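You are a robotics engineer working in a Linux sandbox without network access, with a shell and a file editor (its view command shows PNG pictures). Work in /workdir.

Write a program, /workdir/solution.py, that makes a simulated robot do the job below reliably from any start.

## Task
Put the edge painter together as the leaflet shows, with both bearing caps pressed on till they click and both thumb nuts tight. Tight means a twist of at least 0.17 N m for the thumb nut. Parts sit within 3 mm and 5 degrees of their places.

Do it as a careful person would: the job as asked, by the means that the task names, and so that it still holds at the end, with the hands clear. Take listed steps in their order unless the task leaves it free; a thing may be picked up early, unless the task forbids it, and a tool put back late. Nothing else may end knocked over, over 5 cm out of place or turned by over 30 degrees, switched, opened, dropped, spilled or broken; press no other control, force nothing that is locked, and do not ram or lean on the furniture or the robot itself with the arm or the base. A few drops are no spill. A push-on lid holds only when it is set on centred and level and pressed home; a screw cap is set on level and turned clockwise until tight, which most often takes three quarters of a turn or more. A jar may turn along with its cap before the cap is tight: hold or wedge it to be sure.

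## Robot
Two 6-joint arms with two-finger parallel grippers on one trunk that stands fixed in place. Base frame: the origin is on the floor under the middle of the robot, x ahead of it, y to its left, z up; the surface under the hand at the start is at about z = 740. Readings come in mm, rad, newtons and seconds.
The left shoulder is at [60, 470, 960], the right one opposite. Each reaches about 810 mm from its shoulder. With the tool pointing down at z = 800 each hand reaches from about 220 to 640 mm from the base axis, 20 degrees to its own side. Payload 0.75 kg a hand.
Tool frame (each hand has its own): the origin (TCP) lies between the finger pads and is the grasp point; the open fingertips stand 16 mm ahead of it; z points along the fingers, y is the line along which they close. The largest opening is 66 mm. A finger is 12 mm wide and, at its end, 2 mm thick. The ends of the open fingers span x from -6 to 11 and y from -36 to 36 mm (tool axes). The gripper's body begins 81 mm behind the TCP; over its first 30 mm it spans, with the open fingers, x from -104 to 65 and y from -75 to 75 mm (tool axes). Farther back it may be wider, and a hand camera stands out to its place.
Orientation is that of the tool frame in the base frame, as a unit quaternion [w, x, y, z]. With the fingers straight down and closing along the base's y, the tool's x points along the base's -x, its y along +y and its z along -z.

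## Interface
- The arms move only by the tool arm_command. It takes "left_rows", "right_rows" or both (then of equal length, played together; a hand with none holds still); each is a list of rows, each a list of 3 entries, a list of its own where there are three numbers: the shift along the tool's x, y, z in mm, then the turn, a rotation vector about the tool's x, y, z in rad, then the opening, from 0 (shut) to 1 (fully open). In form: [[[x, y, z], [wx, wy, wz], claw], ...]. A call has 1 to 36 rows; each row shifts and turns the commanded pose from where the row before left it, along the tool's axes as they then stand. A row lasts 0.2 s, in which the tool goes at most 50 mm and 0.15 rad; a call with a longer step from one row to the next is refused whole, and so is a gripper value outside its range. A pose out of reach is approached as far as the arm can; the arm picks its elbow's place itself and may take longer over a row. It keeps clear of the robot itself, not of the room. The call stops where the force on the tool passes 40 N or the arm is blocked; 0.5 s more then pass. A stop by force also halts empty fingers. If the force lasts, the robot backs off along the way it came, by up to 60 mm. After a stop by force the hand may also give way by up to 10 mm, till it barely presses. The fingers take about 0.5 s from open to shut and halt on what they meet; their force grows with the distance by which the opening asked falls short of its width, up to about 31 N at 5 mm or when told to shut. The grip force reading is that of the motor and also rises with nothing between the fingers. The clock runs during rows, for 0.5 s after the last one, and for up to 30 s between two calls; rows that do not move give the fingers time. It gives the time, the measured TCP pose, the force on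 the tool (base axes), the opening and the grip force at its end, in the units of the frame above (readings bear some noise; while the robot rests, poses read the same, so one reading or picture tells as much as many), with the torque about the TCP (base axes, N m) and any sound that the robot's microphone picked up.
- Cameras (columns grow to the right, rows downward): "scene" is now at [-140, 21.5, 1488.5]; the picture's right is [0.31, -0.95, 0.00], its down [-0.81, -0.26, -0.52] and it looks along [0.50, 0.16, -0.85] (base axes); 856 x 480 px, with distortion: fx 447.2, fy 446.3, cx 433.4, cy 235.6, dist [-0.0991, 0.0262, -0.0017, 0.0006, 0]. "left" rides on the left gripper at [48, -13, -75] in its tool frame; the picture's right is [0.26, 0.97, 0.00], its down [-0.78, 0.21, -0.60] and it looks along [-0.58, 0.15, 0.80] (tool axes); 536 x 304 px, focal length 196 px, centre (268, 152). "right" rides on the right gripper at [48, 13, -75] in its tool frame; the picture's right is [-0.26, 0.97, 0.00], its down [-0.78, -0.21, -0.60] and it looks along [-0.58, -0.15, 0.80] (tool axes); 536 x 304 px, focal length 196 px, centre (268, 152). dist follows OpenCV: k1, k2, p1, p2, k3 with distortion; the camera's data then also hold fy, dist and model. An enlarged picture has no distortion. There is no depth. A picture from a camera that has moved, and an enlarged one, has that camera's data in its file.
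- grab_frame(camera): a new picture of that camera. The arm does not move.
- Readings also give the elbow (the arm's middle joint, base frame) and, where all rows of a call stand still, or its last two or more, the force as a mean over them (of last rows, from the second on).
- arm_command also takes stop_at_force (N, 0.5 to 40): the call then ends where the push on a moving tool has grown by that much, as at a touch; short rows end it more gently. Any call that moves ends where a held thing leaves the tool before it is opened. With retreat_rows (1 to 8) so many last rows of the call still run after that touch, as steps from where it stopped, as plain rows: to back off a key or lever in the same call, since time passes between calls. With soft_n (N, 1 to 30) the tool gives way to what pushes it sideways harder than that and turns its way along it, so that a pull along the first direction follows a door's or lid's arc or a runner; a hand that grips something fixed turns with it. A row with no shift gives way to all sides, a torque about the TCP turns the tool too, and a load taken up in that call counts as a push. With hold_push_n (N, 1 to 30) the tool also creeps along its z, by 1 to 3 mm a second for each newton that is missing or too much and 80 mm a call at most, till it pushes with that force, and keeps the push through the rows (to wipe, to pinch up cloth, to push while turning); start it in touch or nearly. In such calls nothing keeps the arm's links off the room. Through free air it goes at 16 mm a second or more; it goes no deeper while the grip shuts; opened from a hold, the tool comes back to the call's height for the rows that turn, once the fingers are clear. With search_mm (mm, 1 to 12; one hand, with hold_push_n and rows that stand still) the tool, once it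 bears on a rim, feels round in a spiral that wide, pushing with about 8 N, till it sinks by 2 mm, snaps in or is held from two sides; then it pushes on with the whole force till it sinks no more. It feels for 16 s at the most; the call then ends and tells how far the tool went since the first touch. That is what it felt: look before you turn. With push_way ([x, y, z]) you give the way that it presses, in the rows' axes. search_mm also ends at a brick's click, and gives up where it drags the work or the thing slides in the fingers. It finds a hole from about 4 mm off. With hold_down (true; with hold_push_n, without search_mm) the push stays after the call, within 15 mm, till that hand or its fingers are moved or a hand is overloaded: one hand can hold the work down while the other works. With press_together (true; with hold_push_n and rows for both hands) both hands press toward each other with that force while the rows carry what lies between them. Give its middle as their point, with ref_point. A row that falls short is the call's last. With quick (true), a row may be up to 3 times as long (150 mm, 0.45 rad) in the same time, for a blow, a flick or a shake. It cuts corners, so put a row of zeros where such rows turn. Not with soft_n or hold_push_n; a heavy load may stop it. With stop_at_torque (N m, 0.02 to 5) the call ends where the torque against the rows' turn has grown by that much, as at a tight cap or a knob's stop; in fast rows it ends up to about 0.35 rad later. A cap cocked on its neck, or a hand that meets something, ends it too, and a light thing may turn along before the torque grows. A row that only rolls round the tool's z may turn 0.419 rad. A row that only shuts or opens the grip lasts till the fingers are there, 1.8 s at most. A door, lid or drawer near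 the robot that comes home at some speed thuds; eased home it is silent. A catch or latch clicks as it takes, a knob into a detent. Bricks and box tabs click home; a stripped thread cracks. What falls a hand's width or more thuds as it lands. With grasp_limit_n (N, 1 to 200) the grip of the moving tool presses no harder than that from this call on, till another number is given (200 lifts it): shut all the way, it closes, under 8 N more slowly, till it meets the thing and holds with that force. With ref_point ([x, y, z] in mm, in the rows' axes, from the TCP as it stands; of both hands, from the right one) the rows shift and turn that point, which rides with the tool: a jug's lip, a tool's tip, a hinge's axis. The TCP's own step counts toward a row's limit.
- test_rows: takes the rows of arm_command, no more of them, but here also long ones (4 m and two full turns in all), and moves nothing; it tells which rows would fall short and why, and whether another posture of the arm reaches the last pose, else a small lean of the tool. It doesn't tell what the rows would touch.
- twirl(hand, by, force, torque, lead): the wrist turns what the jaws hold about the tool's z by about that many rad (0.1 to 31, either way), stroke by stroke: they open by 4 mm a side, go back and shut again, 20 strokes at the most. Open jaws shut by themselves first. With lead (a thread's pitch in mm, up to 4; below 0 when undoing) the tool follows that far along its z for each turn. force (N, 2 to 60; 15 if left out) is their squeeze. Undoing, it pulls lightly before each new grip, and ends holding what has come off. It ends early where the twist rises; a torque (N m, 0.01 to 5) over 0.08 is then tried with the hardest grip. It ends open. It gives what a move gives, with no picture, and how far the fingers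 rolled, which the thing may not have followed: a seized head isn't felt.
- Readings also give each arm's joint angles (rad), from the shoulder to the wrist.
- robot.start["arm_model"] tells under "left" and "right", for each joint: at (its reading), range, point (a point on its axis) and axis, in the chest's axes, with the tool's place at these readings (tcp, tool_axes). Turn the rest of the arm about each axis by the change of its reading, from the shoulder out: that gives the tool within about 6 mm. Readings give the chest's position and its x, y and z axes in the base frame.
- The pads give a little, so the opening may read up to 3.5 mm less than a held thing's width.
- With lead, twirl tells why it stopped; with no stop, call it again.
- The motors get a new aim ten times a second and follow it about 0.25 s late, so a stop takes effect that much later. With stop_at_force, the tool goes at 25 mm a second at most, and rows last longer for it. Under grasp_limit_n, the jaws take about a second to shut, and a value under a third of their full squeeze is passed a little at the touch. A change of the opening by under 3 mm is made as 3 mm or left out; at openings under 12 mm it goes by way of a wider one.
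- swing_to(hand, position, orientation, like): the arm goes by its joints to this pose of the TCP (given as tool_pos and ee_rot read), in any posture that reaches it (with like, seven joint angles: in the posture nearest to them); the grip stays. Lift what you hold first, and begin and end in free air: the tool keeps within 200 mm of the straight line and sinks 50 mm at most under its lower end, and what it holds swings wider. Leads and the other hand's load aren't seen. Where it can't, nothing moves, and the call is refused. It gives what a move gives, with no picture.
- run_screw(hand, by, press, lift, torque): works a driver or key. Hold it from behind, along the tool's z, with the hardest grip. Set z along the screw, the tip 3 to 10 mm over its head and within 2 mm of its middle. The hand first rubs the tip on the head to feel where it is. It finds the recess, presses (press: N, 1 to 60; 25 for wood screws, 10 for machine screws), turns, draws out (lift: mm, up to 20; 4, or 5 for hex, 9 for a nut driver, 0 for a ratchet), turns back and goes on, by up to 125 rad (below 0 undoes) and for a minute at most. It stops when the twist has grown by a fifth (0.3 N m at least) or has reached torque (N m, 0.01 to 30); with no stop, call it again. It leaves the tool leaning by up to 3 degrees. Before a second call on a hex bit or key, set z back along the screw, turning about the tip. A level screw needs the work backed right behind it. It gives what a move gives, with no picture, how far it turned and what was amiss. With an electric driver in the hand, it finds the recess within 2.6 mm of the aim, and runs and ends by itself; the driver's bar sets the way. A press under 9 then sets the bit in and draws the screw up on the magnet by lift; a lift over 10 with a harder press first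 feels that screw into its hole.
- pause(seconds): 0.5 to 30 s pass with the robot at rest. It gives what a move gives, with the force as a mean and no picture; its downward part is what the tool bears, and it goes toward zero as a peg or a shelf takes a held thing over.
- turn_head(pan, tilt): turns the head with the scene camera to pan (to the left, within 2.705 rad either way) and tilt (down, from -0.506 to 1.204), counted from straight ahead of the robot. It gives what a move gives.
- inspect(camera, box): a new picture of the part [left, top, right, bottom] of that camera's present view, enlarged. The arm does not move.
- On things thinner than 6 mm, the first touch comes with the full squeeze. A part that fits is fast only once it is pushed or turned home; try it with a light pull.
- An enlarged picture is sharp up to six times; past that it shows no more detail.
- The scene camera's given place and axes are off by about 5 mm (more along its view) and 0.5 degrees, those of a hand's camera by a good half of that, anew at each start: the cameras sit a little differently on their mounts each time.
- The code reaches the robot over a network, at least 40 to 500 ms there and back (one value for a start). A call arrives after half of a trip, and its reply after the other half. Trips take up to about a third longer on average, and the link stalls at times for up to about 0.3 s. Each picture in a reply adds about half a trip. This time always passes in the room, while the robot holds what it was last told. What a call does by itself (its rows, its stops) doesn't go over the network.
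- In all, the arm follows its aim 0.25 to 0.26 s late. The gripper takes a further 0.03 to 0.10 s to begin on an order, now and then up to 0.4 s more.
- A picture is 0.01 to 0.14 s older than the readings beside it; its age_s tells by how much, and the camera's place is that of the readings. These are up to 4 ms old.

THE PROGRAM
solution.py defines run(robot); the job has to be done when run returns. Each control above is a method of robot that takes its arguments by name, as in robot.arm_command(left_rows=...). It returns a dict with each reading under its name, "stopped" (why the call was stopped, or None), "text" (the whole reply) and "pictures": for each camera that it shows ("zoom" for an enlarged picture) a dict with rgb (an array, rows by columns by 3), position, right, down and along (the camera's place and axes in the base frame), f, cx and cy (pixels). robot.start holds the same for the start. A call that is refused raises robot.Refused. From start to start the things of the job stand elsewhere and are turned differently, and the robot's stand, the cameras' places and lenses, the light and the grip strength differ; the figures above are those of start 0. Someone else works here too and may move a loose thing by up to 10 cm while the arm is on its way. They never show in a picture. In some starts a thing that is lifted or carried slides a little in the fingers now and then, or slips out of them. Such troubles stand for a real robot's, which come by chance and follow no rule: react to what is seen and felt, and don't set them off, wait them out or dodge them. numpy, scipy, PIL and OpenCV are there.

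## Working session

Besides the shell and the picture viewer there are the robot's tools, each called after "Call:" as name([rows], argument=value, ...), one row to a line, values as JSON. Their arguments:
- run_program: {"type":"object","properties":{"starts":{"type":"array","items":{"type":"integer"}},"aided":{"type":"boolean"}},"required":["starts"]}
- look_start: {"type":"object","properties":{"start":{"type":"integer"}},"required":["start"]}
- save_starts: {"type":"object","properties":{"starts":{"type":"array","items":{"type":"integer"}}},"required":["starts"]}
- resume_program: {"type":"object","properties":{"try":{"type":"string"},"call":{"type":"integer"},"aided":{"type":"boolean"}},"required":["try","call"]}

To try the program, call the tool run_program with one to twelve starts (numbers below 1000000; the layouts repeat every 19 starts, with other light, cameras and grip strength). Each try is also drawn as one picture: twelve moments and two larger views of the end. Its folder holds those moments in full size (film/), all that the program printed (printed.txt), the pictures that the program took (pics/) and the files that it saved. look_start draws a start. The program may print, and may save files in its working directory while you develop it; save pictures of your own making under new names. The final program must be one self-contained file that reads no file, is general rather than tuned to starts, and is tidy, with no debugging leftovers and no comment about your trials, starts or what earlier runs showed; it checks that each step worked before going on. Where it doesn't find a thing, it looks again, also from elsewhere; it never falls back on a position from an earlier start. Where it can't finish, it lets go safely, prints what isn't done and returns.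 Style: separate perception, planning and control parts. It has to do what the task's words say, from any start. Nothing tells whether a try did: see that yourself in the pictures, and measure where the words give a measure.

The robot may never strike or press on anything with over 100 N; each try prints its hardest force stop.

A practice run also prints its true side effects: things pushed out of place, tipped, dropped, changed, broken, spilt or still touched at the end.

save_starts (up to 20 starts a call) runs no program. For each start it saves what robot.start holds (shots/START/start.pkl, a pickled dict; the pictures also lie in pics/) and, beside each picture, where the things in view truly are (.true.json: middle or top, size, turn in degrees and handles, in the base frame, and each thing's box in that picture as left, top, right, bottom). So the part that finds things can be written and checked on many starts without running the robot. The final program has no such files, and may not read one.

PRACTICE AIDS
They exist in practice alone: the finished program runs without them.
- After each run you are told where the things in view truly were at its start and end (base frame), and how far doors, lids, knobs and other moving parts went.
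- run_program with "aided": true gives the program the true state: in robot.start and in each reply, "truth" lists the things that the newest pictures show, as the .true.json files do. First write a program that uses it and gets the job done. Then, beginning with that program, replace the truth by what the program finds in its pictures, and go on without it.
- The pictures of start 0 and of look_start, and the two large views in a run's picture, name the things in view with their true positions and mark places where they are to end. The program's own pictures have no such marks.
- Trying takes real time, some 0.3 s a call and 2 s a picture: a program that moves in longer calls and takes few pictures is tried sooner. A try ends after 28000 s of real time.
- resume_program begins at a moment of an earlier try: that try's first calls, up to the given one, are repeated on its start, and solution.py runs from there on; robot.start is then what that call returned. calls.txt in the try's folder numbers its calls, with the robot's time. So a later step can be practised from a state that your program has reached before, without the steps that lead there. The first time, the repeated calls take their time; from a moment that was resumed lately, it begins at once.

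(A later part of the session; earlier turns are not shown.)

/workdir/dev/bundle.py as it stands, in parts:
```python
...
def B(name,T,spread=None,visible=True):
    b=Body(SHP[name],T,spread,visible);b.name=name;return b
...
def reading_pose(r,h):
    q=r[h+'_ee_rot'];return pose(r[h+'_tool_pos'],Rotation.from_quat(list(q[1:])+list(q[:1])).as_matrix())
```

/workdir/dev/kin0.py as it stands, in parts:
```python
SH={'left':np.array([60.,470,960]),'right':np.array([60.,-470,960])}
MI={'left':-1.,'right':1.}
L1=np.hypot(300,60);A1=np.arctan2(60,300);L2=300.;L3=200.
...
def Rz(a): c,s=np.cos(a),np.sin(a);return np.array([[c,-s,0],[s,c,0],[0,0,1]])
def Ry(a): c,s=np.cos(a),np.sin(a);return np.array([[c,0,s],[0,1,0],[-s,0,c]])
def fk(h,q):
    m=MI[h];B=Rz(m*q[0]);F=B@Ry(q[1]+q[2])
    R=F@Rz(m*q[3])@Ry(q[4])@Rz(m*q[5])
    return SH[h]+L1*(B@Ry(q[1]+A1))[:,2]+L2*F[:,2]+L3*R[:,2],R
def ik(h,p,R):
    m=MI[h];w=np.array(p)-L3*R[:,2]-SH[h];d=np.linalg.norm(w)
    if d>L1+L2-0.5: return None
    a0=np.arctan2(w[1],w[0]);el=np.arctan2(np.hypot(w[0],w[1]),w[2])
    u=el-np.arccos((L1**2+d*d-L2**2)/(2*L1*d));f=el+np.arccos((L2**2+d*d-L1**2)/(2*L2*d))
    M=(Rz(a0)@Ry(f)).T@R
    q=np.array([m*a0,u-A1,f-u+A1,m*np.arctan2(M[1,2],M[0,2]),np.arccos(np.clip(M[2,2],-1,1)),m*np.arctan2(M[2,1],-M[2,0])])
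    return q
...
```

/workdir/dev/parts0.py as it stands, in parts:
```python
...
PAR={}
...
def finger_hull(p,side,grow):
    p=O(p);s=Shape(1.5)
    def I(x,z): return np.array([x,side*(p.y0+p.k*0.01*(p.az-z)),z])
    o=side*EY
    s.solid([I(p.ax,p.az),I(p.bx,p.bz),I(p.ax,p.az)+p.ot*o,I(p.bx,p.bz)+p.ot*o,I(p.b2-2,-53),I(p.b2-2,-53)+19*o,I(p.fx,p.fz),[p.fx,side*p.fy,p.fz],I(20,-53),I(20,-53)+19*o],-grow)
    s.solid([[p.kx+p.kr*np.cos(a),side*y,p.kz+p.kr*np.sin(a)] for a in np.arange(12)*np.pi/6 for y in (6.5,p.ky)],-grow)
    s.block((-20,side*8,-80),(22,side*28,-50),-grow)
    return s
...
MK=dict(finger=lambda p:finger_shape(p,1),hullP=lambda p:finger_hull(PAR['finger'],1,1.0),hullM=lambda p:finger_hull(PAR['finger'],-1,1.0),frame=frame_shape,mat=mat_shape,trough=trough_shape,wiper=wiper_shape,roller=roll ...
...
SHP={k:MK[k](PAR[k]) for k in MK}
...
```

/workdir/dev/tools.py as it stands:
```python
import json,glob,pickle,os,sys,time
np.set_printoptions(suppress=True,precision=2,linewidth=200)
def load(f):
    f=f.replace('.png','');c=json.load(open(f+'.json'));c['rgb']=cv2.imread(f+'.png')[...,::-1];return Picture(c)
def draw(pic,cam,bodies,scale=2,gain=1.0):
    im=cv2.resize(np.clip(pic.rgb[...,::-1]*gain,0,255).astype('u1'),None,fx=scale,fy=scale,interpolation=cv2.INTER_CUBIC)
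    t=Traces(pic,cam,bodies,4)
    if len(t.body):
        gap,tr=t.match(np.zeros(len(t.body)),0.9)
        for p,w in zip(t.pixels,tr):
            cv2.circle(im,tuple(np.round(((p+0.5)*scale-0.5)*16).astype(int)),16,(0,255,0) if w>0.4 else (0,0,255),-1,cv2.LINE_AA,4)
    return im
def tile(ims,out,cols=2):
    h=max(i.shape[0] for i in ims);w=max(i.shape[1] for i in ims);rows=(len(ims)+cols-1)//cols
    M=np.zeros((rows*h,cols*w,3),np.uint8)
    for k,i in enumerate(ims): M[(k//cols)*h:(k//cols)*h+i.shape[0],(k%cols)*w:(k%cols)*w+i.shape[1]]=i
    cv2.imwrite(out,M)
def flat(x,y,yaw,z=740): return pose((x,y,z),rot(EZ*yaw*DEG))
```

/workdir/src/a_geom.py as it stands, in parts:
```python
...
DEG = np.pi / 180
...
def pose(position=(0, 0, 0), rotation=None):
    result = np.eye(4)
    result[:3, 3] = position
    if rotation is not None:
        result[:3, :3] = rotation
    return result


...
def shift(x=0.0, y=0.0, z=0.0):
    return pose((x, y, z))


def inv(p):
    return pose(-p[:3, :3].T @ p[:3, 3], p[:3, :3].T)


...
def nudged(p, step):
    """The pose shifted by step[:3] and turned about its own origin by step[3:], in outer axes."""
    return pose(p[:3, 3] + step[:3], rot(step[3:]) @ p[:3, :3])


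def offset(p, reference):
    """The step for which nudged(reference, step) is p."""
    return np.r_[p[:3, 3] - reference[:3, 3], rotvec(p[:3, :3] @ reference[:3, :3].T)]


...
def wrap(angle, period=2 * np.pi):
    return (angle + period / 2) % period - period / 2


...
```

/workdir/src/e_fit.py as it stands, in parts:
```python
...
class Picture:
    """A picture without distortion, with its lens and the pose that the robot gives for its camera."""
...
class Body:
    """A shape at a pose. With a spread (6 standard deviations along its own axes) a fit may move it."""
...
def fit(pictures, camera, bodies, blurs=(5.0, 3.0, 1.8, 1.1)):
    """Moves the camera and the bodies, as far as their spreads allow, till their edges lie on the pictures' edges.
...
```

```bash
cd /workdir; python3 - <<'EOF'
import pickle
P=pickle.load(open('dev/par.pkl','rb'))
P['frame'].update(L=80,W=42,H=12,px=15,py0=18.5,py1=28.5,ph=45.5,sw=3.5,sz=35.5,pinx=9,piny=23.5,pinr=1.3,pinh=52,sx=62,sy=28,pilr=8,pilh=50,str=2.9,sth=65,r0=29,r1=33,rw=15,rh=16,r0b=29,r1b=33)
P['mat'].update(X=200,Y=240,bx=188,by=228,gx=50,gy=50)
pickle.dump(P,open('dev/par.pkl','wb'))
EOF
cat > dev/t8.py <<'EOF'
C7,TH=pickle.load(open('dev/cams7.pkl','rb'))
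s1=pickle.load(open('shots/1/start.pkl','rb'))
X={h:inv(reading_pose(s1,h))@Picture(s1['pictures'][h]).camera for h in ('left','right')}
fs=sorted(glob.glob('runs/007_start1/pics/*.png'));out=[]
for i,f in enumerate(fs):
    if not f.endswith('left.png') or '000_' in f: continue
    pics=[load(f)]+([load(fs[i+1])] if fs[i+1].endswith('zoom.png') else [])
    full=pics[0];best=None;rng=np.random.default_rng(0);h='left'
    for tr in range(4):
        cam=Body(None,nudged(full.camera,np.r_[[3,-3,4],np.array([3.4,-0.7,-2.5])*DEG]),[5,5,5,.02,.02,.02])
        if tr: cam.pose=nudged(cam.pose,rng.normal(size=6)*[2,2,2,.01,.01,.01])
        T=cam.pose@inv(X[h])
        bodies=[Body(SHP[k],Tk) for k,Tk in TH]+[Body(finger_hull(PAR['finger'],sd,4.0),T@shift(y=33*sd),visible=False) for sd in (1,-1)]
        fit([full],cam,bodies,(6,4,2.5,1.5));fit(pics,cam,bodies,(3,2,1.2))
        sc=sum(b.support*b.count for b in bodies)
        if best is None or sc>best[0]: best=sc,cam,bodies
    cam,bodies=best[1:]
    print(f[-12:-4],offset(cam.pose,full.camera)*[1,1,1,57.3,57.3,57.3],np.array([round(b.support,2) for b in bodies[:-2]]),flush=True)
    out.append((f,fs[i+1] if len(pics)>1 else None,h,cam.pose,cam.pose@inv(X[h])))
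pickle.dump(out,open('dev/cams8.pkl','wb'))
tile([cv2.resize(np.clip(load(o[1]).rgb[...,::-1]*1.3,0,255).astype('u1'),None,fx=1,fy=1) for o in out if o[1]],'v/a.png',3)
EOF
time ./r.sh src/a_geom.py src/c_shape.py src/e_fit.py dev/tools.py dev/parts0.py dev/bundle.py dev/t8.py
```

```text
111_left [ 4.19  0.38  3.93  3.56 -0.83 -2.55] [0.8  0.69 0.87 0.78 0.81 0.   0.   0.   0.   0.84 0.  ]
113_left [ 4.01  0.13  3.98  3.55 -0.84 -2.54] [0.81 0.67 0.87 0.79 0.81 0.   0.   0.   0.   0.84 0.  ]
115_left [ 4.54  0.35  3.82  3.57 -0.77 -2.54] [0.81 0.68 0.   0.79 0.81 0.   0.   0.   0.   0.84 0.  ]
117_left [ 4.23  0.59  4.16  3.55 -0.78 -2.54] [0.8  0.68 0.   0.79 0.79 0.   0.   0.   0.   0.84 0.  ]
119_left [ 3.95  0.38  3.87  3.54 -0.73 -2.57] [0.8  0.68 0.   0.79 0.81 0.   0.   0.   0.   0.84 0.  ]
121_left [ 4.02  0.63  3.74  3.55 -0.76 -2.58] [0.81 0.68 0.   0.8  0.81 0.   0.   0.   0.   0.84 0.  ]
123_left [ 3.84  0.74  4.    3.55 -0.74 -2.57] [0.8  0.68 0.   0.79 0.81 0.   0.   0.   0.   0.83 0.  ]
125_left [ 3.96  0.45  3.8   3.57 -0.7  -2.6 ] [0.8  0.69 0.   0.8  0.82 0.   0.   0.   0.   0.84 0.  ]
127_left [ 3.88  0.36  3.68  3.56 -0.69 -2.59] [0.8  0.68 0.   0.8  0.82 0.   0.   0.   0.   0.83 0.  ]
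130_left [ 1.15 -2.2   3.99  3.02 -1.1  -2.49] [0.7  0.7  0.81 0.73 0.83 0.   0.   0.67 0.83 0.   0.  ]
134_left [ 3.39 -0.68  3.77  2.58 -1.88 -2.97] [0.67 0.77 0.   0.68 0.78 0.81 0.79 0.   0.86 0.83 0.  ]
140_left [ 5.64  1.11  5.37  3.06 -1.82 -2.78] [0.82 0.85 0.   0.8  0.81 0.82 0.   0.   0.   0.   0.  ]
146_left [ 3.49 -2.17  4.05  2.9  -0.22 -3.33] [0.8  0.   0.   0.81 0.76 0.   0.   0.   0.64 0.   0.  ]
151_left [ 0.49  0.17  6.72  3.01  0.51 -2.63] [0.64 0.63 0.7  0.   0.33 0.77 0.   0.8  0.67 0.81 0.  ]
157_left [ 0.98 -0.19  6.22  3.29 -0.4  -2.73] [0.66 0.69 0.   0.   0.   0.83 0.79 0.83 0.   0.   0.71]
162_left [ 6.16 -2.25  2.89  3.5  -1.96 -0.74] [0.65 0.6  0.63 0.74 0.77 0.81 0.   0.79 0.73 0.   0.  ]
168_left [ 3.42  0.86  5.77  3.88 -0.9  -1.55] [0.73 0.75 0.82 0.7  0.8  0.76 0.83 0.   0.84 0.   0.  ]
173_left [ 3.42 -3.49  2.44  3.19 -1.81 -2.13] [0.77 0.75 0.   0.69 0.77 0.   0.76 0.85 0.85 0.   0.  ]
179_left [ 4.5  -2.    3.82  2.93 -1.09 -2.67] [0.77 0.74 0.78 0.72 0.8  0.   0.   0.   0.   0.83 0.  ]
184_left [ 2.3   0.92  6.77  3.46  0.38 -2.69] [0.72 0.77 0.85 0.7  0.8  0.8  0.   0.82 0.84 0.84 0.  ]
190_left [ 0.61 -0.83  6.61  2.85  0.32 -3.37] [0.71 0.75 0.   0.76 0.74 0.   0.78 0.82 0.81 0.84 0.  ]
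195_left [ 4.82 -3.03  4.51  3.09 -0.57 -2.3 ] [0.71 0.   0.82 0.83 0.8  0.   0.   0.79 0.79 0.   0.  ]
200_left [ 5.99  0.35  4.52  3.62 -0.27 -1.13] [0.65 0.69 0.81 0.43 0.81 0.   0.   0.82 0.81 0.   0.  ]
real	0m18.913s
user	0m34.665s
sys	0m0.244s
```

View /workdir/v/a.png

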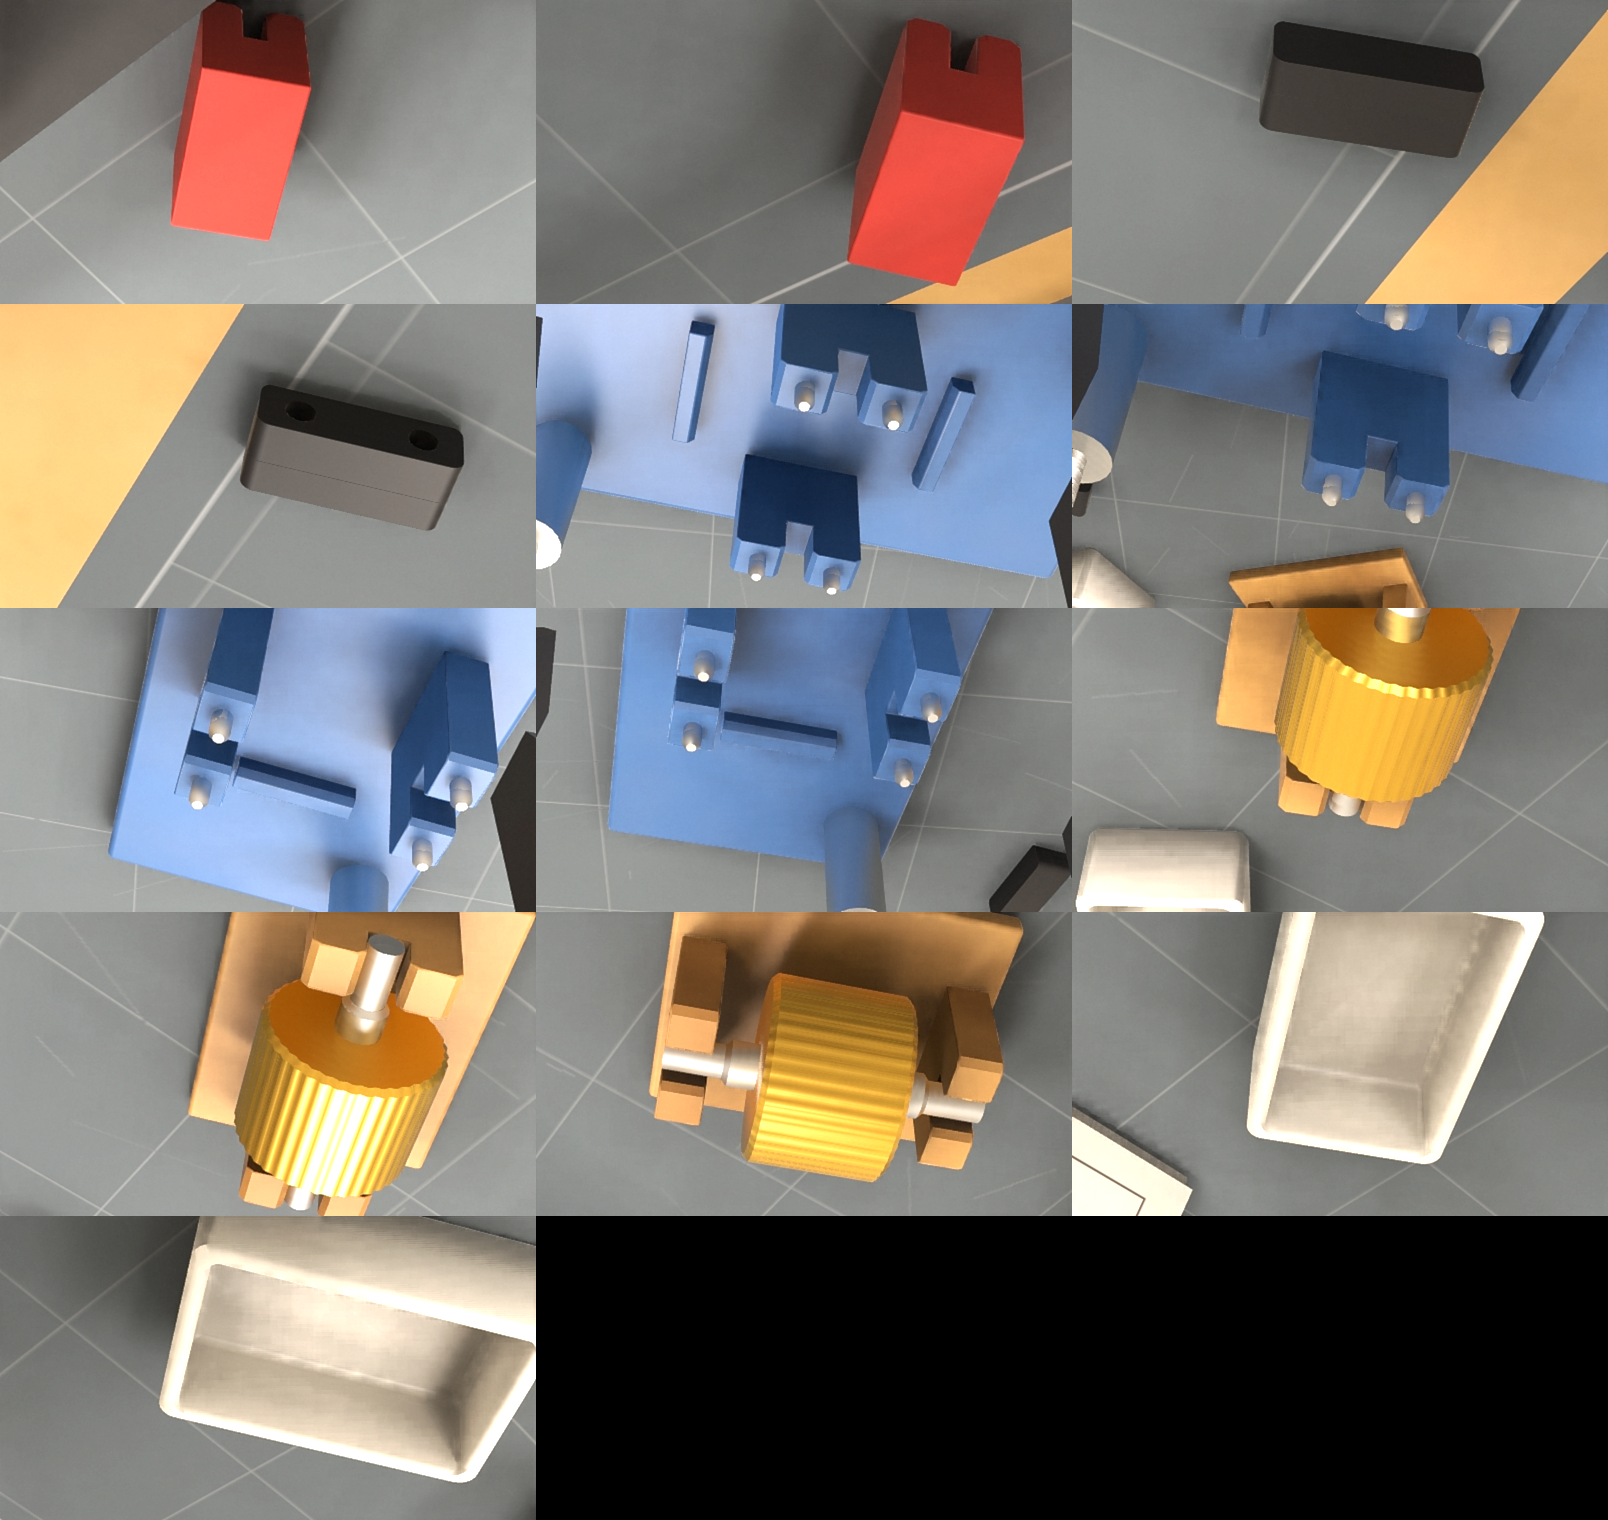

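```bash
cd /workdir; cat > dev/t9.py <<'EOF'
from scipy.optimize import least_squares
C=pickle.load(open('dev/cams7.pkl','rb'))[0]+pickle.load(open('dev/cams8.pkl','rb'))[7:]
s1=pickle.load(open('shots/1/start.pkl','rb'))
X={h:inv(reading_pose(s1,h))@Picture(s1['pictures'][h]).camera for h in ('left','right')}
def FK(h,q): p,R=fk(h,q);return pose(p,R)
def torques(h,q):
    m=MI[h];B=Rz(m*q[0]);F=B@Ry(q[1]+q[2]);W=F@Rz(m*q[3]);R=W@Ry(q[4])
    e=SH[h]+L1*(B@Ry(q[1]+A1))[:,2];w=e+L2*F[:,2];g=w+100*R[:,2]
    ms=[(0.8,(SH[h]+e)/2),(0.8,(e+w)/2),(0.9,g)]
    out=[0]
    for ax,o,k in ((B[:,1],SH[h],0),(B[:,1],e,1),(m*F[:,2],w,2),(W[:,1],w,2)):
        out.append(sum(np.cross(c-o,[0,0,-9.8e-3*mm])@ax for mm,c in ms[k:]))
    return np.array(out+[0])
for h in ('left',):
    D=[]
    for f,z,hh,cp,T in C:
        if hh!=h: continue
        Tr=load(f).camera@inv(X[h]);D.append((ik(h,Tr[:3,3],Tr[:3,:3]),cp,f))
    def res(x,mode):
        o=[]
        for q,cp,f in D:
            dq=x[:6]+(x[12:18]*torques(h,q) if mode else 0)
            T=nudged(pose(SH[h]),x[18:24])@inv(pose(SH[h]))@FK(h,q+dq)@nudged(X[h],x[6:12])
            o.append(offset(cp,T)*[1,1,1,200,200,200])
        return np.r_[np.ravel(o),x[:6]/0.05,x[6:9]/3,x[9:12]/0.005,x[12:18]/0.02,x[18:21]/(5 if mode>1 else 0.01),x[21:24]/(0.02 if mode>1 else 1e-5)]
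    for mode in (0,1,2):
        s=least_squares(res,np.zeros(24),args=(mode,),loss='soft_l1');r=s.fun[:6*len(D)].reshape(-1,6)
        print(h,len(D),'dq deg',s.x[:6]/DEG,'X',s.x[6:9],s.x[9:12]/DEG,'flex',s.x[12:18]/DEG,'base',s.x[18:21],s.x[21:]/DEG,'\n  rms',r.std(0)*[1,1,1,.286,.286,.286])
    x=s.x
    for q,cp,f in D:
        T=cp@inv(nudged(X[h],x[6:12]));print(f[5:8],f[-12:-9],q,wrap(ik(h,T[:3,3],T[:3,:3])-q)/DEG)
EOF
./r.sh src/a_geom.py src/c_shape.py src/e_fit.py dev/tools.py dev/parts0.py dev/bundle.py dev/kin0.py dev/t9.py
```

```text
left 50 dq deg [ 0.64  1.29 -1.54 -3.46  1.93 -0.12] X [-1.17 -3.8  -8.  ] [ 0.19 -0.    0.02] flex [ 0. -0.  0.  0. -0. -0.] base [ 0. -0.  0.] [ 0. -0. -0.] 
  rms [1.41 1.83 1.   0.13 0.37 0.28]
left 50 dq deg [ 0.64  1.68 -0.69 -3.47  1.82 -0.11] X [-1.19 -3.7  -8.86] [ 0.17 -0.03  0.02] flex [-0.   -0.04 -0.27 -0.43 -0.1  -0.  ] base [ 0. -0.  0.] [ 0. -0. -0.] 
  rms [1.35 1.64 0.85 0.15 0.39 0.25]
left 50 dq deg [ 0.66  0.23  0.34 -3.14  1.26 -0.13] X [-1.42 -3.7  -6.17] [ 0.18 -0.01  0.02] flex [ 0.   -0.   -0.07 -0.17 -0.13 -0.  ] base [ 5.7  -3.54  1.71] [ 0.32 -0.13 -0.1 ] 
  rms [0.9  0.38 0.42 0.11 0.34 0.21]
005 006 [ 0.79  0.61  1.28  0.    1.26 -2.21] [ 0.73  1.59 -2.5  -3.54  2.66 -0.12]
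005 012 [ 0.83  0.55  1.4   0.    1.22 -0.6 ] [ 0.58  1.57 -2.38 -3.35  2.67 -0.37]
005 017 [ 0.88  0.61  1.27 -0.    1.27  1.01] [ 0.62  1.62 -2.52 -3.46  2.73 -0.24]
005 023 [0.84 0.68 1.14 0.   1.33 2.54] [ 0.66  1.72 -2.76 -3.48  2.78 -0.24]
005 029 [ 1.14  0.42  1.76 -0.75  0.93 -1.41] [ 0.24  1.14 -1.55 -2.89  1.79 -1.38]
005 035 [0.57 0.33 1.91 0.82 0.65 1.67] [ 0.8   1.01 -1.57 -4.4  -0.79  1.17]
005 041 [ 0.48  0.68  1.4  -0.    1.07  1.33] [ 0.8   1.36 -2.39 -3.4   2.74 -0.04]
005 047 [0.46 0.67 1.41 0.   1.07 2.89] [ 0.86  1.36 -2.34 -3.58  2.68  0.11]
005 053 [ 0.47  0.65  1.46  0.    1.05 -1.82] [ 0.85  1.32 -2.28 -3.55  2.67  0.13]
005 059 [ 0.48  0.65  1.44  0.    1.05 -0.23] [ 0.87  1.34 -2.3  -3.56  2.65  0.04]
005 065 [ 0.63  0.42  1.81  0.    0.92 -0.26] [ 0.77  1.02 -1.52 -3.6   2.12  0.11]
005 070 [ 0.62  0.44  1.77 -0.    0.94  1.3 ] [ 0.73  1.09 -1.74 -3.49  2.38 -0.01]
005 076 [ 0.6   0.43  1.79 -0.    0.93  2.85] [ 0.77  1.08 -1.69 -3.55  2.34  0.04]
005 083 [ 0.6   0.41  1.82  0.    0.92 -1.86] [ 0.77  1.06 -1.66 -3.58  2.3   0.11]
005 089 [ 1.12  0.32  1.99  0.    0.83 -1.05] [ 0.18  0.97 -1.23 -3.34  2.11 -0.67]
005 095 [ 1.12  0.38  1.98 -0.    0.79  0.53] [ 0.27  0.99 -1.34 -3.42  2.24 -0.52]
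005 101 [ 1.09  0.37  1.99 -0.    0.79  2.07] [ 0.29  0.96 -1.27 -3.42  2.19 -0.39]
005 107 [ 1.1   0.35  2.02 -0.    0.78 -2.62] [ 0.21  0.98 -1.35 -3.4   2.25 -0.55]
005 113 [ 0.79  0.29  2.19  0.    0.67 -1.36] [ 0.57  0.92 -1.29 -3.71  2.14  0.06]
005 118 [0.78 0.31 2.16 0.   0.68 0.2 ] [ 0.5   1.02 -1.5  -3.6   2.39 -0.15]
006 046 [1.11 0.44 1.73 0.09 1.32 0.22] [ 0.39  1.19 -1.55 -3.57  2.3  -0.27]
006 052 [ 1.11  0.16  2.19 -0.19  0.47 -2.73] [ 0.14  1.01 -1.24 -2.74  2.07 -1.26]
006 058 [0.32 0.45 1.73 0.2  1.26 0.5 ] [ 1.18  1.08 -1.82 -3.61  2.29  0.72]
006 064 [ 0.43  0.19  2.17 -0.42  0.56 -2.1 ] [ 0.96  0.97 -1.43 -3.21  2.21 -0.19]
006 070 [0.7  0.31 1.96 0.24 1.16 0.57] [ 0.62  1.02 -1.48 -3.58  2.14  0.09]
006 076 [ 0.87  0.07  2.34 -0.51  0.57 -1.85] [ 0.28  0.97 -1.17 -2.86  1.81 -1.11]
006 082 [ 0.93  0.66  1.12 -0.24  1.62 -0.75] [ 0.6   1.86 -2.9  -3.54  2.82 -0.65]
006 088 [0.74 0.56 1.33 0.31 1.09 2.06] [ 0.79  1.48 -2.33 -3.72  2.46  0.33]
006 094 [0.8  0.8  0.87 0.22 1.75 0.7 ] [ 0.59  2.75 -4.78 -3.24  3.95  0.31]
006 099 [0.53 0.48 1.57 0.29 1.32 0.84] [ 0.86  1.24 -1.98 -3.55  2.35  0.45]
006 105 [ 0.71  0.26  1.93 -0.42  0.85 -1.75] [ 0.71  1.11 -1.54 -3.29  2.14 -0.47]
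006 111 [ 0.7   0.47  1.58 -0.15  1.41 -0.4 ] [ 0.71  1.29 -1.9  -3.48  2.37 -0.28]
006 117 [0.4  0.75 1.15 0.29 1.45 0.93] [ 0.85  1.74 -3.09 -3.39  2.96  0.5 ]
006 123 [0.39 0.5  1.6  0.27 0.78 2.38] [ 0.94  1.18 -1.98 -3.9   2.34  0.64]
007 125 [0.68 0.38 1.72 0.05 1.08 3.06] [ 0.76  1.28 -1.78 -3.53  2.22 -0.  ]
007 127 [0.67 0.38 1.72 0.06 1.08 3.06] [ 0.78  1.29 -1.77 -3.52  2.18  0.04]
007 130 [0.67 0.38 1.71 0.06 1.08 0.26] [ 0.91  0.65 -0.78 -3.73  1.21  0.34]
007 134 [ 1.22  0.07  2.25 -0.12  0.64  0.45] [ 0.16  1.15 -1.02 -3.46  1.67 -0.6 ]
007 140 [ 1.04  0.54  1.65  0.04  1.17 -2.98] [ 0.5   0.99 -1.44 -3.64  2.13 -0.11]
007 146 [ 0.54  0.24  2.19 -0.28  0.58  1.04] [ 0.69  0.99 -1.29 -3.45  1.77 -0.34]
007 151 [ 0.23  0.51  1.71  0.11  1.11 -2.69] [ 1.08  0.61 -0.95 -3.28  1.42  0.62]
007 157 [ 0.7   0.41  1.67  0.21  0.96 -1.11] [ 0.65  1.3  -1.83 -3.51  2.24  0.03]
007 162 [ 0.94  1.01  0.67 -0.14  1.67  2.38] [ 0.66  3.18 -5.72 -3.57  4.31 -0.5 ]
007 168 [ 0.71  0.94  0.79  0.12  1.63 -2.56] [ 0.75  2.6  -4.6  -3.44  3.77  0.08]
007 173 [ 0.99  0.45  1.6  -0.19  0.97  0.96] [ 0.55  1.38 -1.79 -3.48  2.22 -0.37]
007 179 [ 0.82  0.35  1.89 -0.26  0.86  1.4 ] [ 0.45  0.95 -1.32 -3.17  1.87 -0.63]
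007 184 [ 0.44  0.52  1.59  0.17  1.19 -2.36] [ 0.84  1.23 -1.95 -3.44  2.4   0.24]
007 190 [ 0.51  0.2   2.12  0.2   0.67 -0.79] [ 0.76  1.01 -1.39 -3.7   1.96  0.2 ]
007 195 [ 0.65  0.57  1.54 -0.24  0.97  1.37] [ 0.55  1.13 -1.98 -2.91  2.36 -0.74]
007 200 [ 0.53  0.98  0.8  -0.09  1.57  2.69] [ 0.64  2.48 -4.57 -3.13  3.76 -0.27]
```

```bash
cd /workdir; cat >> dev/t9.py <<'EOF'
print('residuals radial,tangential,z ; rot')
for (q,cp,f),rr in zip(D,r):
    Bm=Rz(-q[0]);print(f[5:8],f[-12:-9],q,rr[:3]@Bm,rr[3:]@Bm*.286, 'tq',torques(h,q)[3:5])
def fingers(gap): return [B('finger',shift(y=gap/2)),B('finger',shift(y=-gap/2)@np.diag([1,-1,1,1.]))]
P='runs/006_start1/pics/'
for a,b,g in (('005_left','006_zoom',66),('008_left','009_zoom',40.1)):
    best=None;bodies=fingers(g)
    for d in itertools.product((-3,3),(-3,3),(-6,0)):
        cam=Body(None,X[h],[3,3,3,.005,.005,.005]);cam.pose=nudged(X[h],np.r_[d,0,0,0])
        fit([load(P+a),load(P+b)],cam,bodies,(8,5,3,1.5,1));sc=sum(b.support for b in bodies)
        if best is None or sc>best[0]: best=sc,cam
    print(best[0],offset(best[1].pose,X[h])*[1,1,1,57,57,57])
EOF
./r.sh src/a_geom.py src/c_shape.py src/e_fit.py dev/tools.py dev/parts0.py dev/bundle.py dev/kin0.py dev/t9.py | tail -53
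```

```text
residuals radial,tangential,z ; rot
005 006 [ 0.79  0.61  1.28  0.    1.26 -2.21] [ 0.08 -0.53  0.25] [ 0.09  0.04 -0.01] tq [-0. -0.]
005 012 [ 0.83  0.55  1.4   0.    1.22 -0.6 ] [0.41 0.11 0.17] [-0.09  0.14 -0.07] tq [-0.   -0.02]
005 017 [ 0.88  0.61  1.27 -0.    1.27  1.01] [ 0.12 -0.28  0.25] [0.03 0.1  0.02] tq [ 0. -0.]
005 023 [0.84 0.68 1.14 0.   1.33 2.54] [-0.06 -0.34  0.19] [ 0.04  0.03 -0.01] tq [-0.   -0.01]
005 029 [ 1.14  0.42  1.76 -0.75  0.93 -1.41] [0.23 0.31 0.14] [-0.1   0.1   0.02] tq [ 0.39 -0.09]
005 035 [0.57 0.33 1.91 0.82 0.65 1.67] [3.97 3.22 1.49] [ 1.08 -1.93  1.32] tq [-0.3   0.05]
005 041 [ 0.48  0.68  1.4  -0.    1.07  1.33] [0.39 0.24 0.16] [-0.06  0.08  0.  ] tq [ 0.   -0.01]
005 047 [0.46 0.67 1.41 0.   1.07 2.89] [ 0.33  0.12 -0.26] [0.09 0.07 0.01] tq [-0.   -0.01]
005 053 [ 0.47  0.65  1.46  0.    1.05 -1.82] [0.38 0.14 0.03] [0.07 0.07 0.03] tq [-0.   -0.01]
005 059 [ 0.48  0.65  1.44  0.    1.05 -0.23] [ 0.44 -0.05 -0.04] [ 0.07  0.04 -0.08] tq [-0.   -0.01]
005 065 [ 0.63  0.42  1.81  0.    0.92 -0.26] [-0.37 -0.14 -0.14] [ 0.07 -0.09 -0.01] tq [-0. -0.]
005 070 [ 0.62  0.44  1.77 -0.    0.94  1.3 ] [-0.06  0.06  0.27] [-0.01  0.04 -0.  ] tq [ 0. -0.]
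005 076 [ 0.6   0.43  1.79 -0.    0.93  2.85] [-0.1  -0.03  0.16] [ 0.04  0.02 -0.03] tq [ 0. -0.]
005 083 [ 0.6   0.41  1.82  0.    0.92 -1.86] [-0.07  0.06  0.25] [ 0.06 -0.    0.01] tq [-0. -0.]
005 089 [ 1.12  0.32  1.99  0.    0.83 -1.05] [-0.13  0.29  0.12] [-0.09  0.01 -0.07] tq [-0. -0.]
005 095 [ 1.12  0.38  1.98 -0.    0.79  0.53] [ 0.21 -0.24  0.26] [-0.03  0.04 -0.06] tq [ 0. -0.]
005 101 [ 1.09  0.37  1.99 -0.    0.79  2.07] [-0.01 -0.22  0.16] [-0.03  0.02  0.05] tq [ 0. -0.]
005 107 [ 1.1   0.35  2.02 -0.    0.78 -2.62] [0.28 0.09 0.29] [-0.05  0.04 -0.01] tq [ 0. -0.]
005 113 [ 0.79  0.29  2.19  0.    0.67 -1.36] [-0.   -0.16 -0.15] [ 0.09 -0.04 -0.04] tq [-0.   -0.01]
005 118 [0.78 0.31 2.16 0.   0.68 0.2 ] [ 0.41  0.28 -0.09] [ 0.02  0.13 -0.08] tq [-0. -0.]
006 046 [1.11 0.44 1.73 0.09 1.32 0.22] [ 0.23 -0.38  0.05] [ 0.04  0.05 -0.03] tq [-0.06 -0.3 ]
006 052 [ 1.11  0.16  2.19 -0.19  0.47 -2.73] [-0.06  0.12  0.06] [-0.06  0.14 -0.02] tq [0.05 0.27]
006 058 [0.32 0.45 1.73 0.2  1.26 0.5 ] [ 0.39 -0.87 -0.18] [ 0.25  0.01 -0.02] tq [-0.14 -0.27]
006 064 [ 0.43  0.19  2.17 -0.42  0.56 -2.1 ] [ 0.01  0.07 -0.08] [0.02 0.02 0.02] tq [0.14 0.15]
006 070 [0.7  0.31 1.96 0.24 1.16 0.57] [-0.18  0.39  0.14] [ 0.   -0.07 -0.07] tq [-0.15 -0.25]
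006 076 [ 0.87  0.07  2.34 -0.51  0.57 -1.85] [-0.47  0.46 -0.12] [-0.08  0.03 -0.01] tq [0.15 0.08]
006 082 [ 0.93  0.66  1.12 -0.24  1.62 -0.75] [ 0.3 -0.4  0.2] [0.02 0.08 0.05] tq [ 0.21 -0.23]
006 088 [0.74 0.56 1.33 0.31 1.09 2.06] [-0.24 -0.75  0.17] [ 0.11  0.02 -0.07] tq [-0.23  0.12]
006 094 [0.8  0.8  0.87 0.22 1.75 0.7 ] [1.09 0.37 0.62] [-0.08  0.21  0.13] tq [-0.19 -0.24]
006 099 [0.53 0.48 1.57 0.29 1.32 0.84] [ 0.02 -0.07  0.17] [0.09 0.03 0.03] tq [-0.21 -0.21]
006 105 [ 0.71  0.26  1.93 -0.42  0.85 -1.75] [-0.23 -0.12  0.21] [0.05 0.03 0.  ] tq [0.22 0.05]
006 111 [ 0.7   0.47  1.58 -0.15  1.41 -0.4 ] [-0.05 -0.04 -0.03] [ 0.01  0.02 -0.04] tq [ 0.12 -0.28]
006 117 [0.4  0.75 1.15 0.29 1.45 0.93] [0.63 0.47 0.01] [-0.04  0.11  0.05] tq [-0.24 -0.19]
006 123 [0.39 0.5  1.6  0.27 0.78 2.38] [ 0.03  0.09 -0.07] [ 0.03  0.08 -0.03] tq [-0.14  0.22]
007 125 [0.68 0.38 1.72 0.05 1.08 3.06] [ 0.07 -0.34 -0.36] [ 0.03  0.02 -0.07] tq [-0.03 -0.03]
007 127 [0.67 0.38 1.72 0.06 1.08 3.06] [ 0.11 -0.46 -0.45] [ 0.02 -0.   -0.05] tq [-0.04 -0.03]
007 130 [0.67 0.38 1.71 0.06 1.08 0.26] [-2.39 -0.93 -0.79] [ 0.21 -0.63  0.01] tq [-0.04 -0.03]
007 134 [ 1.22  0.07  2.25 -0.12  0.64  0.45] [-0.04 -0.3  -0.88] [ 0.13 -0.01 -0.02] tq [0.05 0.16]
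007 140 [ 1.04  0.54  1.65  0.04  1.17 -2.98] [-0.24 -0.53  0.66] [ 0.16 -0.17  0.  ] tq [-0.03 -0.19]
007 146 [ 0.54  0.24  2.19 -0.28  0.58  1.04] [ 0.04  0.77 -0.88] [ 0.01 -0.2  -0.24] tq [0.09 0.09]
007 151 [ 0.23  0.51  1.71  0.11  1.11 -2.69] [-1.62 -0.26 -0.54] [-0.07 -0.48  0.31] tq [-0.07 -0.17]
007 157 [ 0.7   0.41  1.67  0.21  0.96 -1.11] [-0.    0.24 -0.34] [-0.07  0.04 -0.06] tq [-0.13  0.08]
007 162 [ 0.94  1.01  0.67 -0.14  1.67  2.38] [-0.03 -0.87  0.  ] [0.09 0.01 0.32] tq [ 0.13 -0.17]
007 168 [ 0.71  0.94  0.79  0.12  1.63 -2.56] [-0.13 -0.53 -0.3 ] [0.03 0.08 0.02] tq [-0.1  -0.19]
007 173 [ 0.99  0.45  1.6  -0.19  0.97  0.96] [ 0.12 -0.46 -0.65] [0.14 0.07 0.04] tq [0.12 0.1 ]
007 179 [ 0.82  0.35  1.89 -0.26  0.86  1.4 ] [-0.64  0.37  0.22] [-0.17 -0.15 -0.03] tq [0.13 0.02]
007 184 [ 0.44  0.52  1.59  0.17  1.19 -2.36] [ 0.02  0.35 -0.43] [-0.06  0.07  0.  ] tq [-0.12 -0.14]
007 190 [ 0.51  0.2   2.12  0.2   0.67 -0.79] [-0.12  0.65 -0.33] [-0.03 -0.04 -0.14] tq [-0.08  0.12]
007 195 [ 0.65  0.57  1.54 -0.24  0.97  1.37] [0.05 0.58 0.96] [-0.36 -0.06  0.03] tq [0.15 0.03]
007 200 [ 0.53  0.98  0.8  -0.09  1.57  2.69] [-0.03  0.98 -0.25] [-0.32  0.02  0.34] tq [ 0.08 -0.18]
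1.5864599078048285 [ 0.96 -3.29 -6.4   0.2  -0.04  0.26]
1.6175954699374415 [ 0.8  -3.03 -6.49  0.32  0.11  0.35]
```

```bash
cd /workdir; cat > dev/t10.py <<'EOF'
print(PAR['finger'])
for i in range(0,19,3):
    s=pickle.load(open(f'shots/{i}/start.pkl','rb'))
    for h in ('left','right'):
        p,R=fk(h,np.array(s[h+'_joint angles'])[[0,1,3,4,5,6]]);print(i,h,offset(reading_pose(s,h),pose(p,R))*[1,1,1,57,57,57],s['chest position'],s[h+'_finger_gap'],s['pictures'][h]['f'],s['pictures'][h].get('dist'),(inv(reading_pose(s,h))@Picture(s['pictures'][h]).camera)[:3,3])
print(s.keys());print(s['arm_model']['left'])
f=PAR['finger']
for a in 'ax bx b2 fx hx kx'.split(): f[a]-=2.4
f.update(cx=1.5,cz=2,dx=-17.5,dz=-49.4,ez=-49.4)
def fingers(gap): return [B('finger',shift(y=gap/2)),B('finger',shift(y=-gap/2)@np.diag([1,-1,1,1.]))]
SHP['finger']=MK['finger'](f)
P='runs/006_start1/pics/';s1=pickle.load(open('shots/1/start.pkl','rb'))
X=inv(reading_pose(s1,'left'))@Picture(s1['pictures']['left']).camera
cam=Body(None,nudged(X,np.r_[-1.5,-3.3,-6.4,0.003,0,0.003]))
tile([draw(load(P+a),cam,fingers(g),1.5,2) for a,g in (('005_left',66),('006_zoom',66),('008_left',40.1),('009_zoom',40.1),('011_left',20.1),('015_left',0))],'v/a.png',2)
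EOF
./r.sh src/a_geom.py src/c_shape.py src/e_fit.py dev/tools.py dev/parts0.py dev/bundle.py dev/kin0.py dev/t10.py
```

```text
{'y0': np.float64(-0.19700532484152405), 'k': np.float64(9.782260790697768), 'ax': np.float64(11.140362547358803), 'az': np.float64(15.38735080160881), 'bx': np.float64(1.8499691981953132), 'bz': np.float64(15.300495003684407), 'b2': np.float64(-19.552821189249777), 'ot': np.float64(3.494445211454653), 'fx': 22.1, 'fy': np.float64(20.24425876400597), 'cx': np.float64(1.7540382858669432), 'cz': np.float64(14.998351492484014), 'dx': np.float64(-20.827303364482844), 'dz': np.float64(-48.55536323295885), 'hx': np.float64(12.693048593984441), 'hz': -37.1, 'ex': 19, 'ez': np.float64(-53.17664491390973), 'kx': 20, 'kz': -45, 'kr': 8, 'ky': 26.7, 'fz': -32.75}
0 left [-0.14  0.18  0.35 -0.01 -0.05  0.01] [-0.1, -0.0, 960.2] 65.9 195.6 None [ 47.87 -12.85 -74.15]
0 right [-0.16 -0.53  0.2  -0.01  0.02 -0.  ] [-0.1, -0.0, 960.2] 65.9 195.6 None [ 47.57  13.55 -74.66]
3 left [-0.15  0.64  0.57 -0.01 -0.02 -0.  ] [-0.1, -0.2, 960.0] 66.1 195.6 None [ 48.12 -13.3  -74.32]
3 right [-0.16 -0.19  0.41  0.09  0.01  0.06] [-0.1, -0.2, 960.0] 66.1 195.6 None [ 47.67  12.5  -74.62]
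6 left [ 0.3   0.47  0.5  -0.05 -0.09  0.12] [-0.0, -0.1, 960.1] 66.1 195.6 None [ 48.42 -12.4  -74.41]
6 right [-0.49 -0.32  0.51  0.09 -0.1   0.  ] [-0.0, -0.1, 960.1] 66.1 195.6 None [ 48.22  13.6  -74.82]
9 left [-0.27  0.17  0.11  0.02  0.01 -0.  ] [0.1, 0.0, 960.0] 66.1 195.6 None [ 48.8  -12.75 -74.54]
9 right [-0.2  -0.59 -0.1  -0.06 -0.12 -0.11] [0.1, 0.0, 960.0] 66.1 195.6 None [ 48.75  11.9  -75.01]
12 left [-0.41  0.05  0.44 -0.1  -0.12  0.02] [-0.1, -0.1, 960.0] 66.1 195.6 None [ 48.8  -12.55 -74.64]
12 right [ 0.21 -0.67  0.31 -0.06 -0.08 -0.07] [-0.1, -0.1, 960.0] 66.1 195.6 None [ 49.12  12.75 -74.84]
15 left [-0.16  0.25  0.54 -0.06 -0.07 -0.06] [0.0, -0.0, 960.2] 65.9 195.6 None [ 48.17 -12.55 -74.65]
15 right [-0.03 -0.16  0.43  0.14 -0.07 -0.  ] [0.0, -0.0, 960.2] 65.9 195.6 None [ 48.05  13.65 -74.95]
18 left [-0.39  0.12  1.08 -0.06 -0.11 -0.  ] [-0.1, -0.1, 959.9] 66.0 195.6 None [ 47.6  -12.4  -74.48]
18 right [-0.28 -0.49  0.12 -0.05  0.05 -0.  ] [-0.1, -0.1, 959.9] 66.0 195.6 None [ 47.52  13.44 -75.05]
dict_keys(['stopped', 'text', 'clock', 'left_tool_pos', 'left_ee_rot', 'left_contact_force', 'left_wrist_torque', 'left_finger_gap', 'left_finger_force', 'left_joint angles', 'left_elbow', 'right_tool_pos', 'right_ee_rot', 'right_contact_force', 'right_wrist_torque', 'right_finger_gap', 'right_finger_force', 'right_joint angles', 'right_elbow', 'chest position', 'chest axes', 'head pan, tilt', 'pictures', 'arm_model'])
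{'at': [0.91647, 0.35186, 0.0, 1.16344, 0.00017, 1.64061, 0.9156], 'range': [[-3.05433, 3.05433], [-1.81514, 1.22173], [0.0, 0.0], [0.03491, 3.10669], [-3.05433, 3.05433], [-1.8326, 2.19911], [-3.05433, 3.05433]], 'point': [[60.0, 470.0, -48.0], [60.0, 470.0, 0.0], [60.0, 470.0, 0.0], [157.0, 343.6, 261.1], [278.5, 185.2, 272.1], [339.3, 105.9, 277.7], [338.4, 107.1, 172.9]], 'axis': [[0.0, 0.0, -1.0], [0.7934, 0.6087, 0.0], [0.0, 0.0, 0.0], [0.7934, 0.6087, 0.0], [-0.6078, 0.7922, -0.0553], [0.7934, 0.6087, -0.0002], [0.009, -0.0114, 0.9999]], 'slides': [False, False, False, False, False, False, False], 'tcp': [337.6, 108.2, 78.0], 'tool_axes': [[-1.0, -0.0001, 0.0082], [0.0, 0.9999, 0.0114], [-0.0082, 0.0114, -0.9999]]}
```

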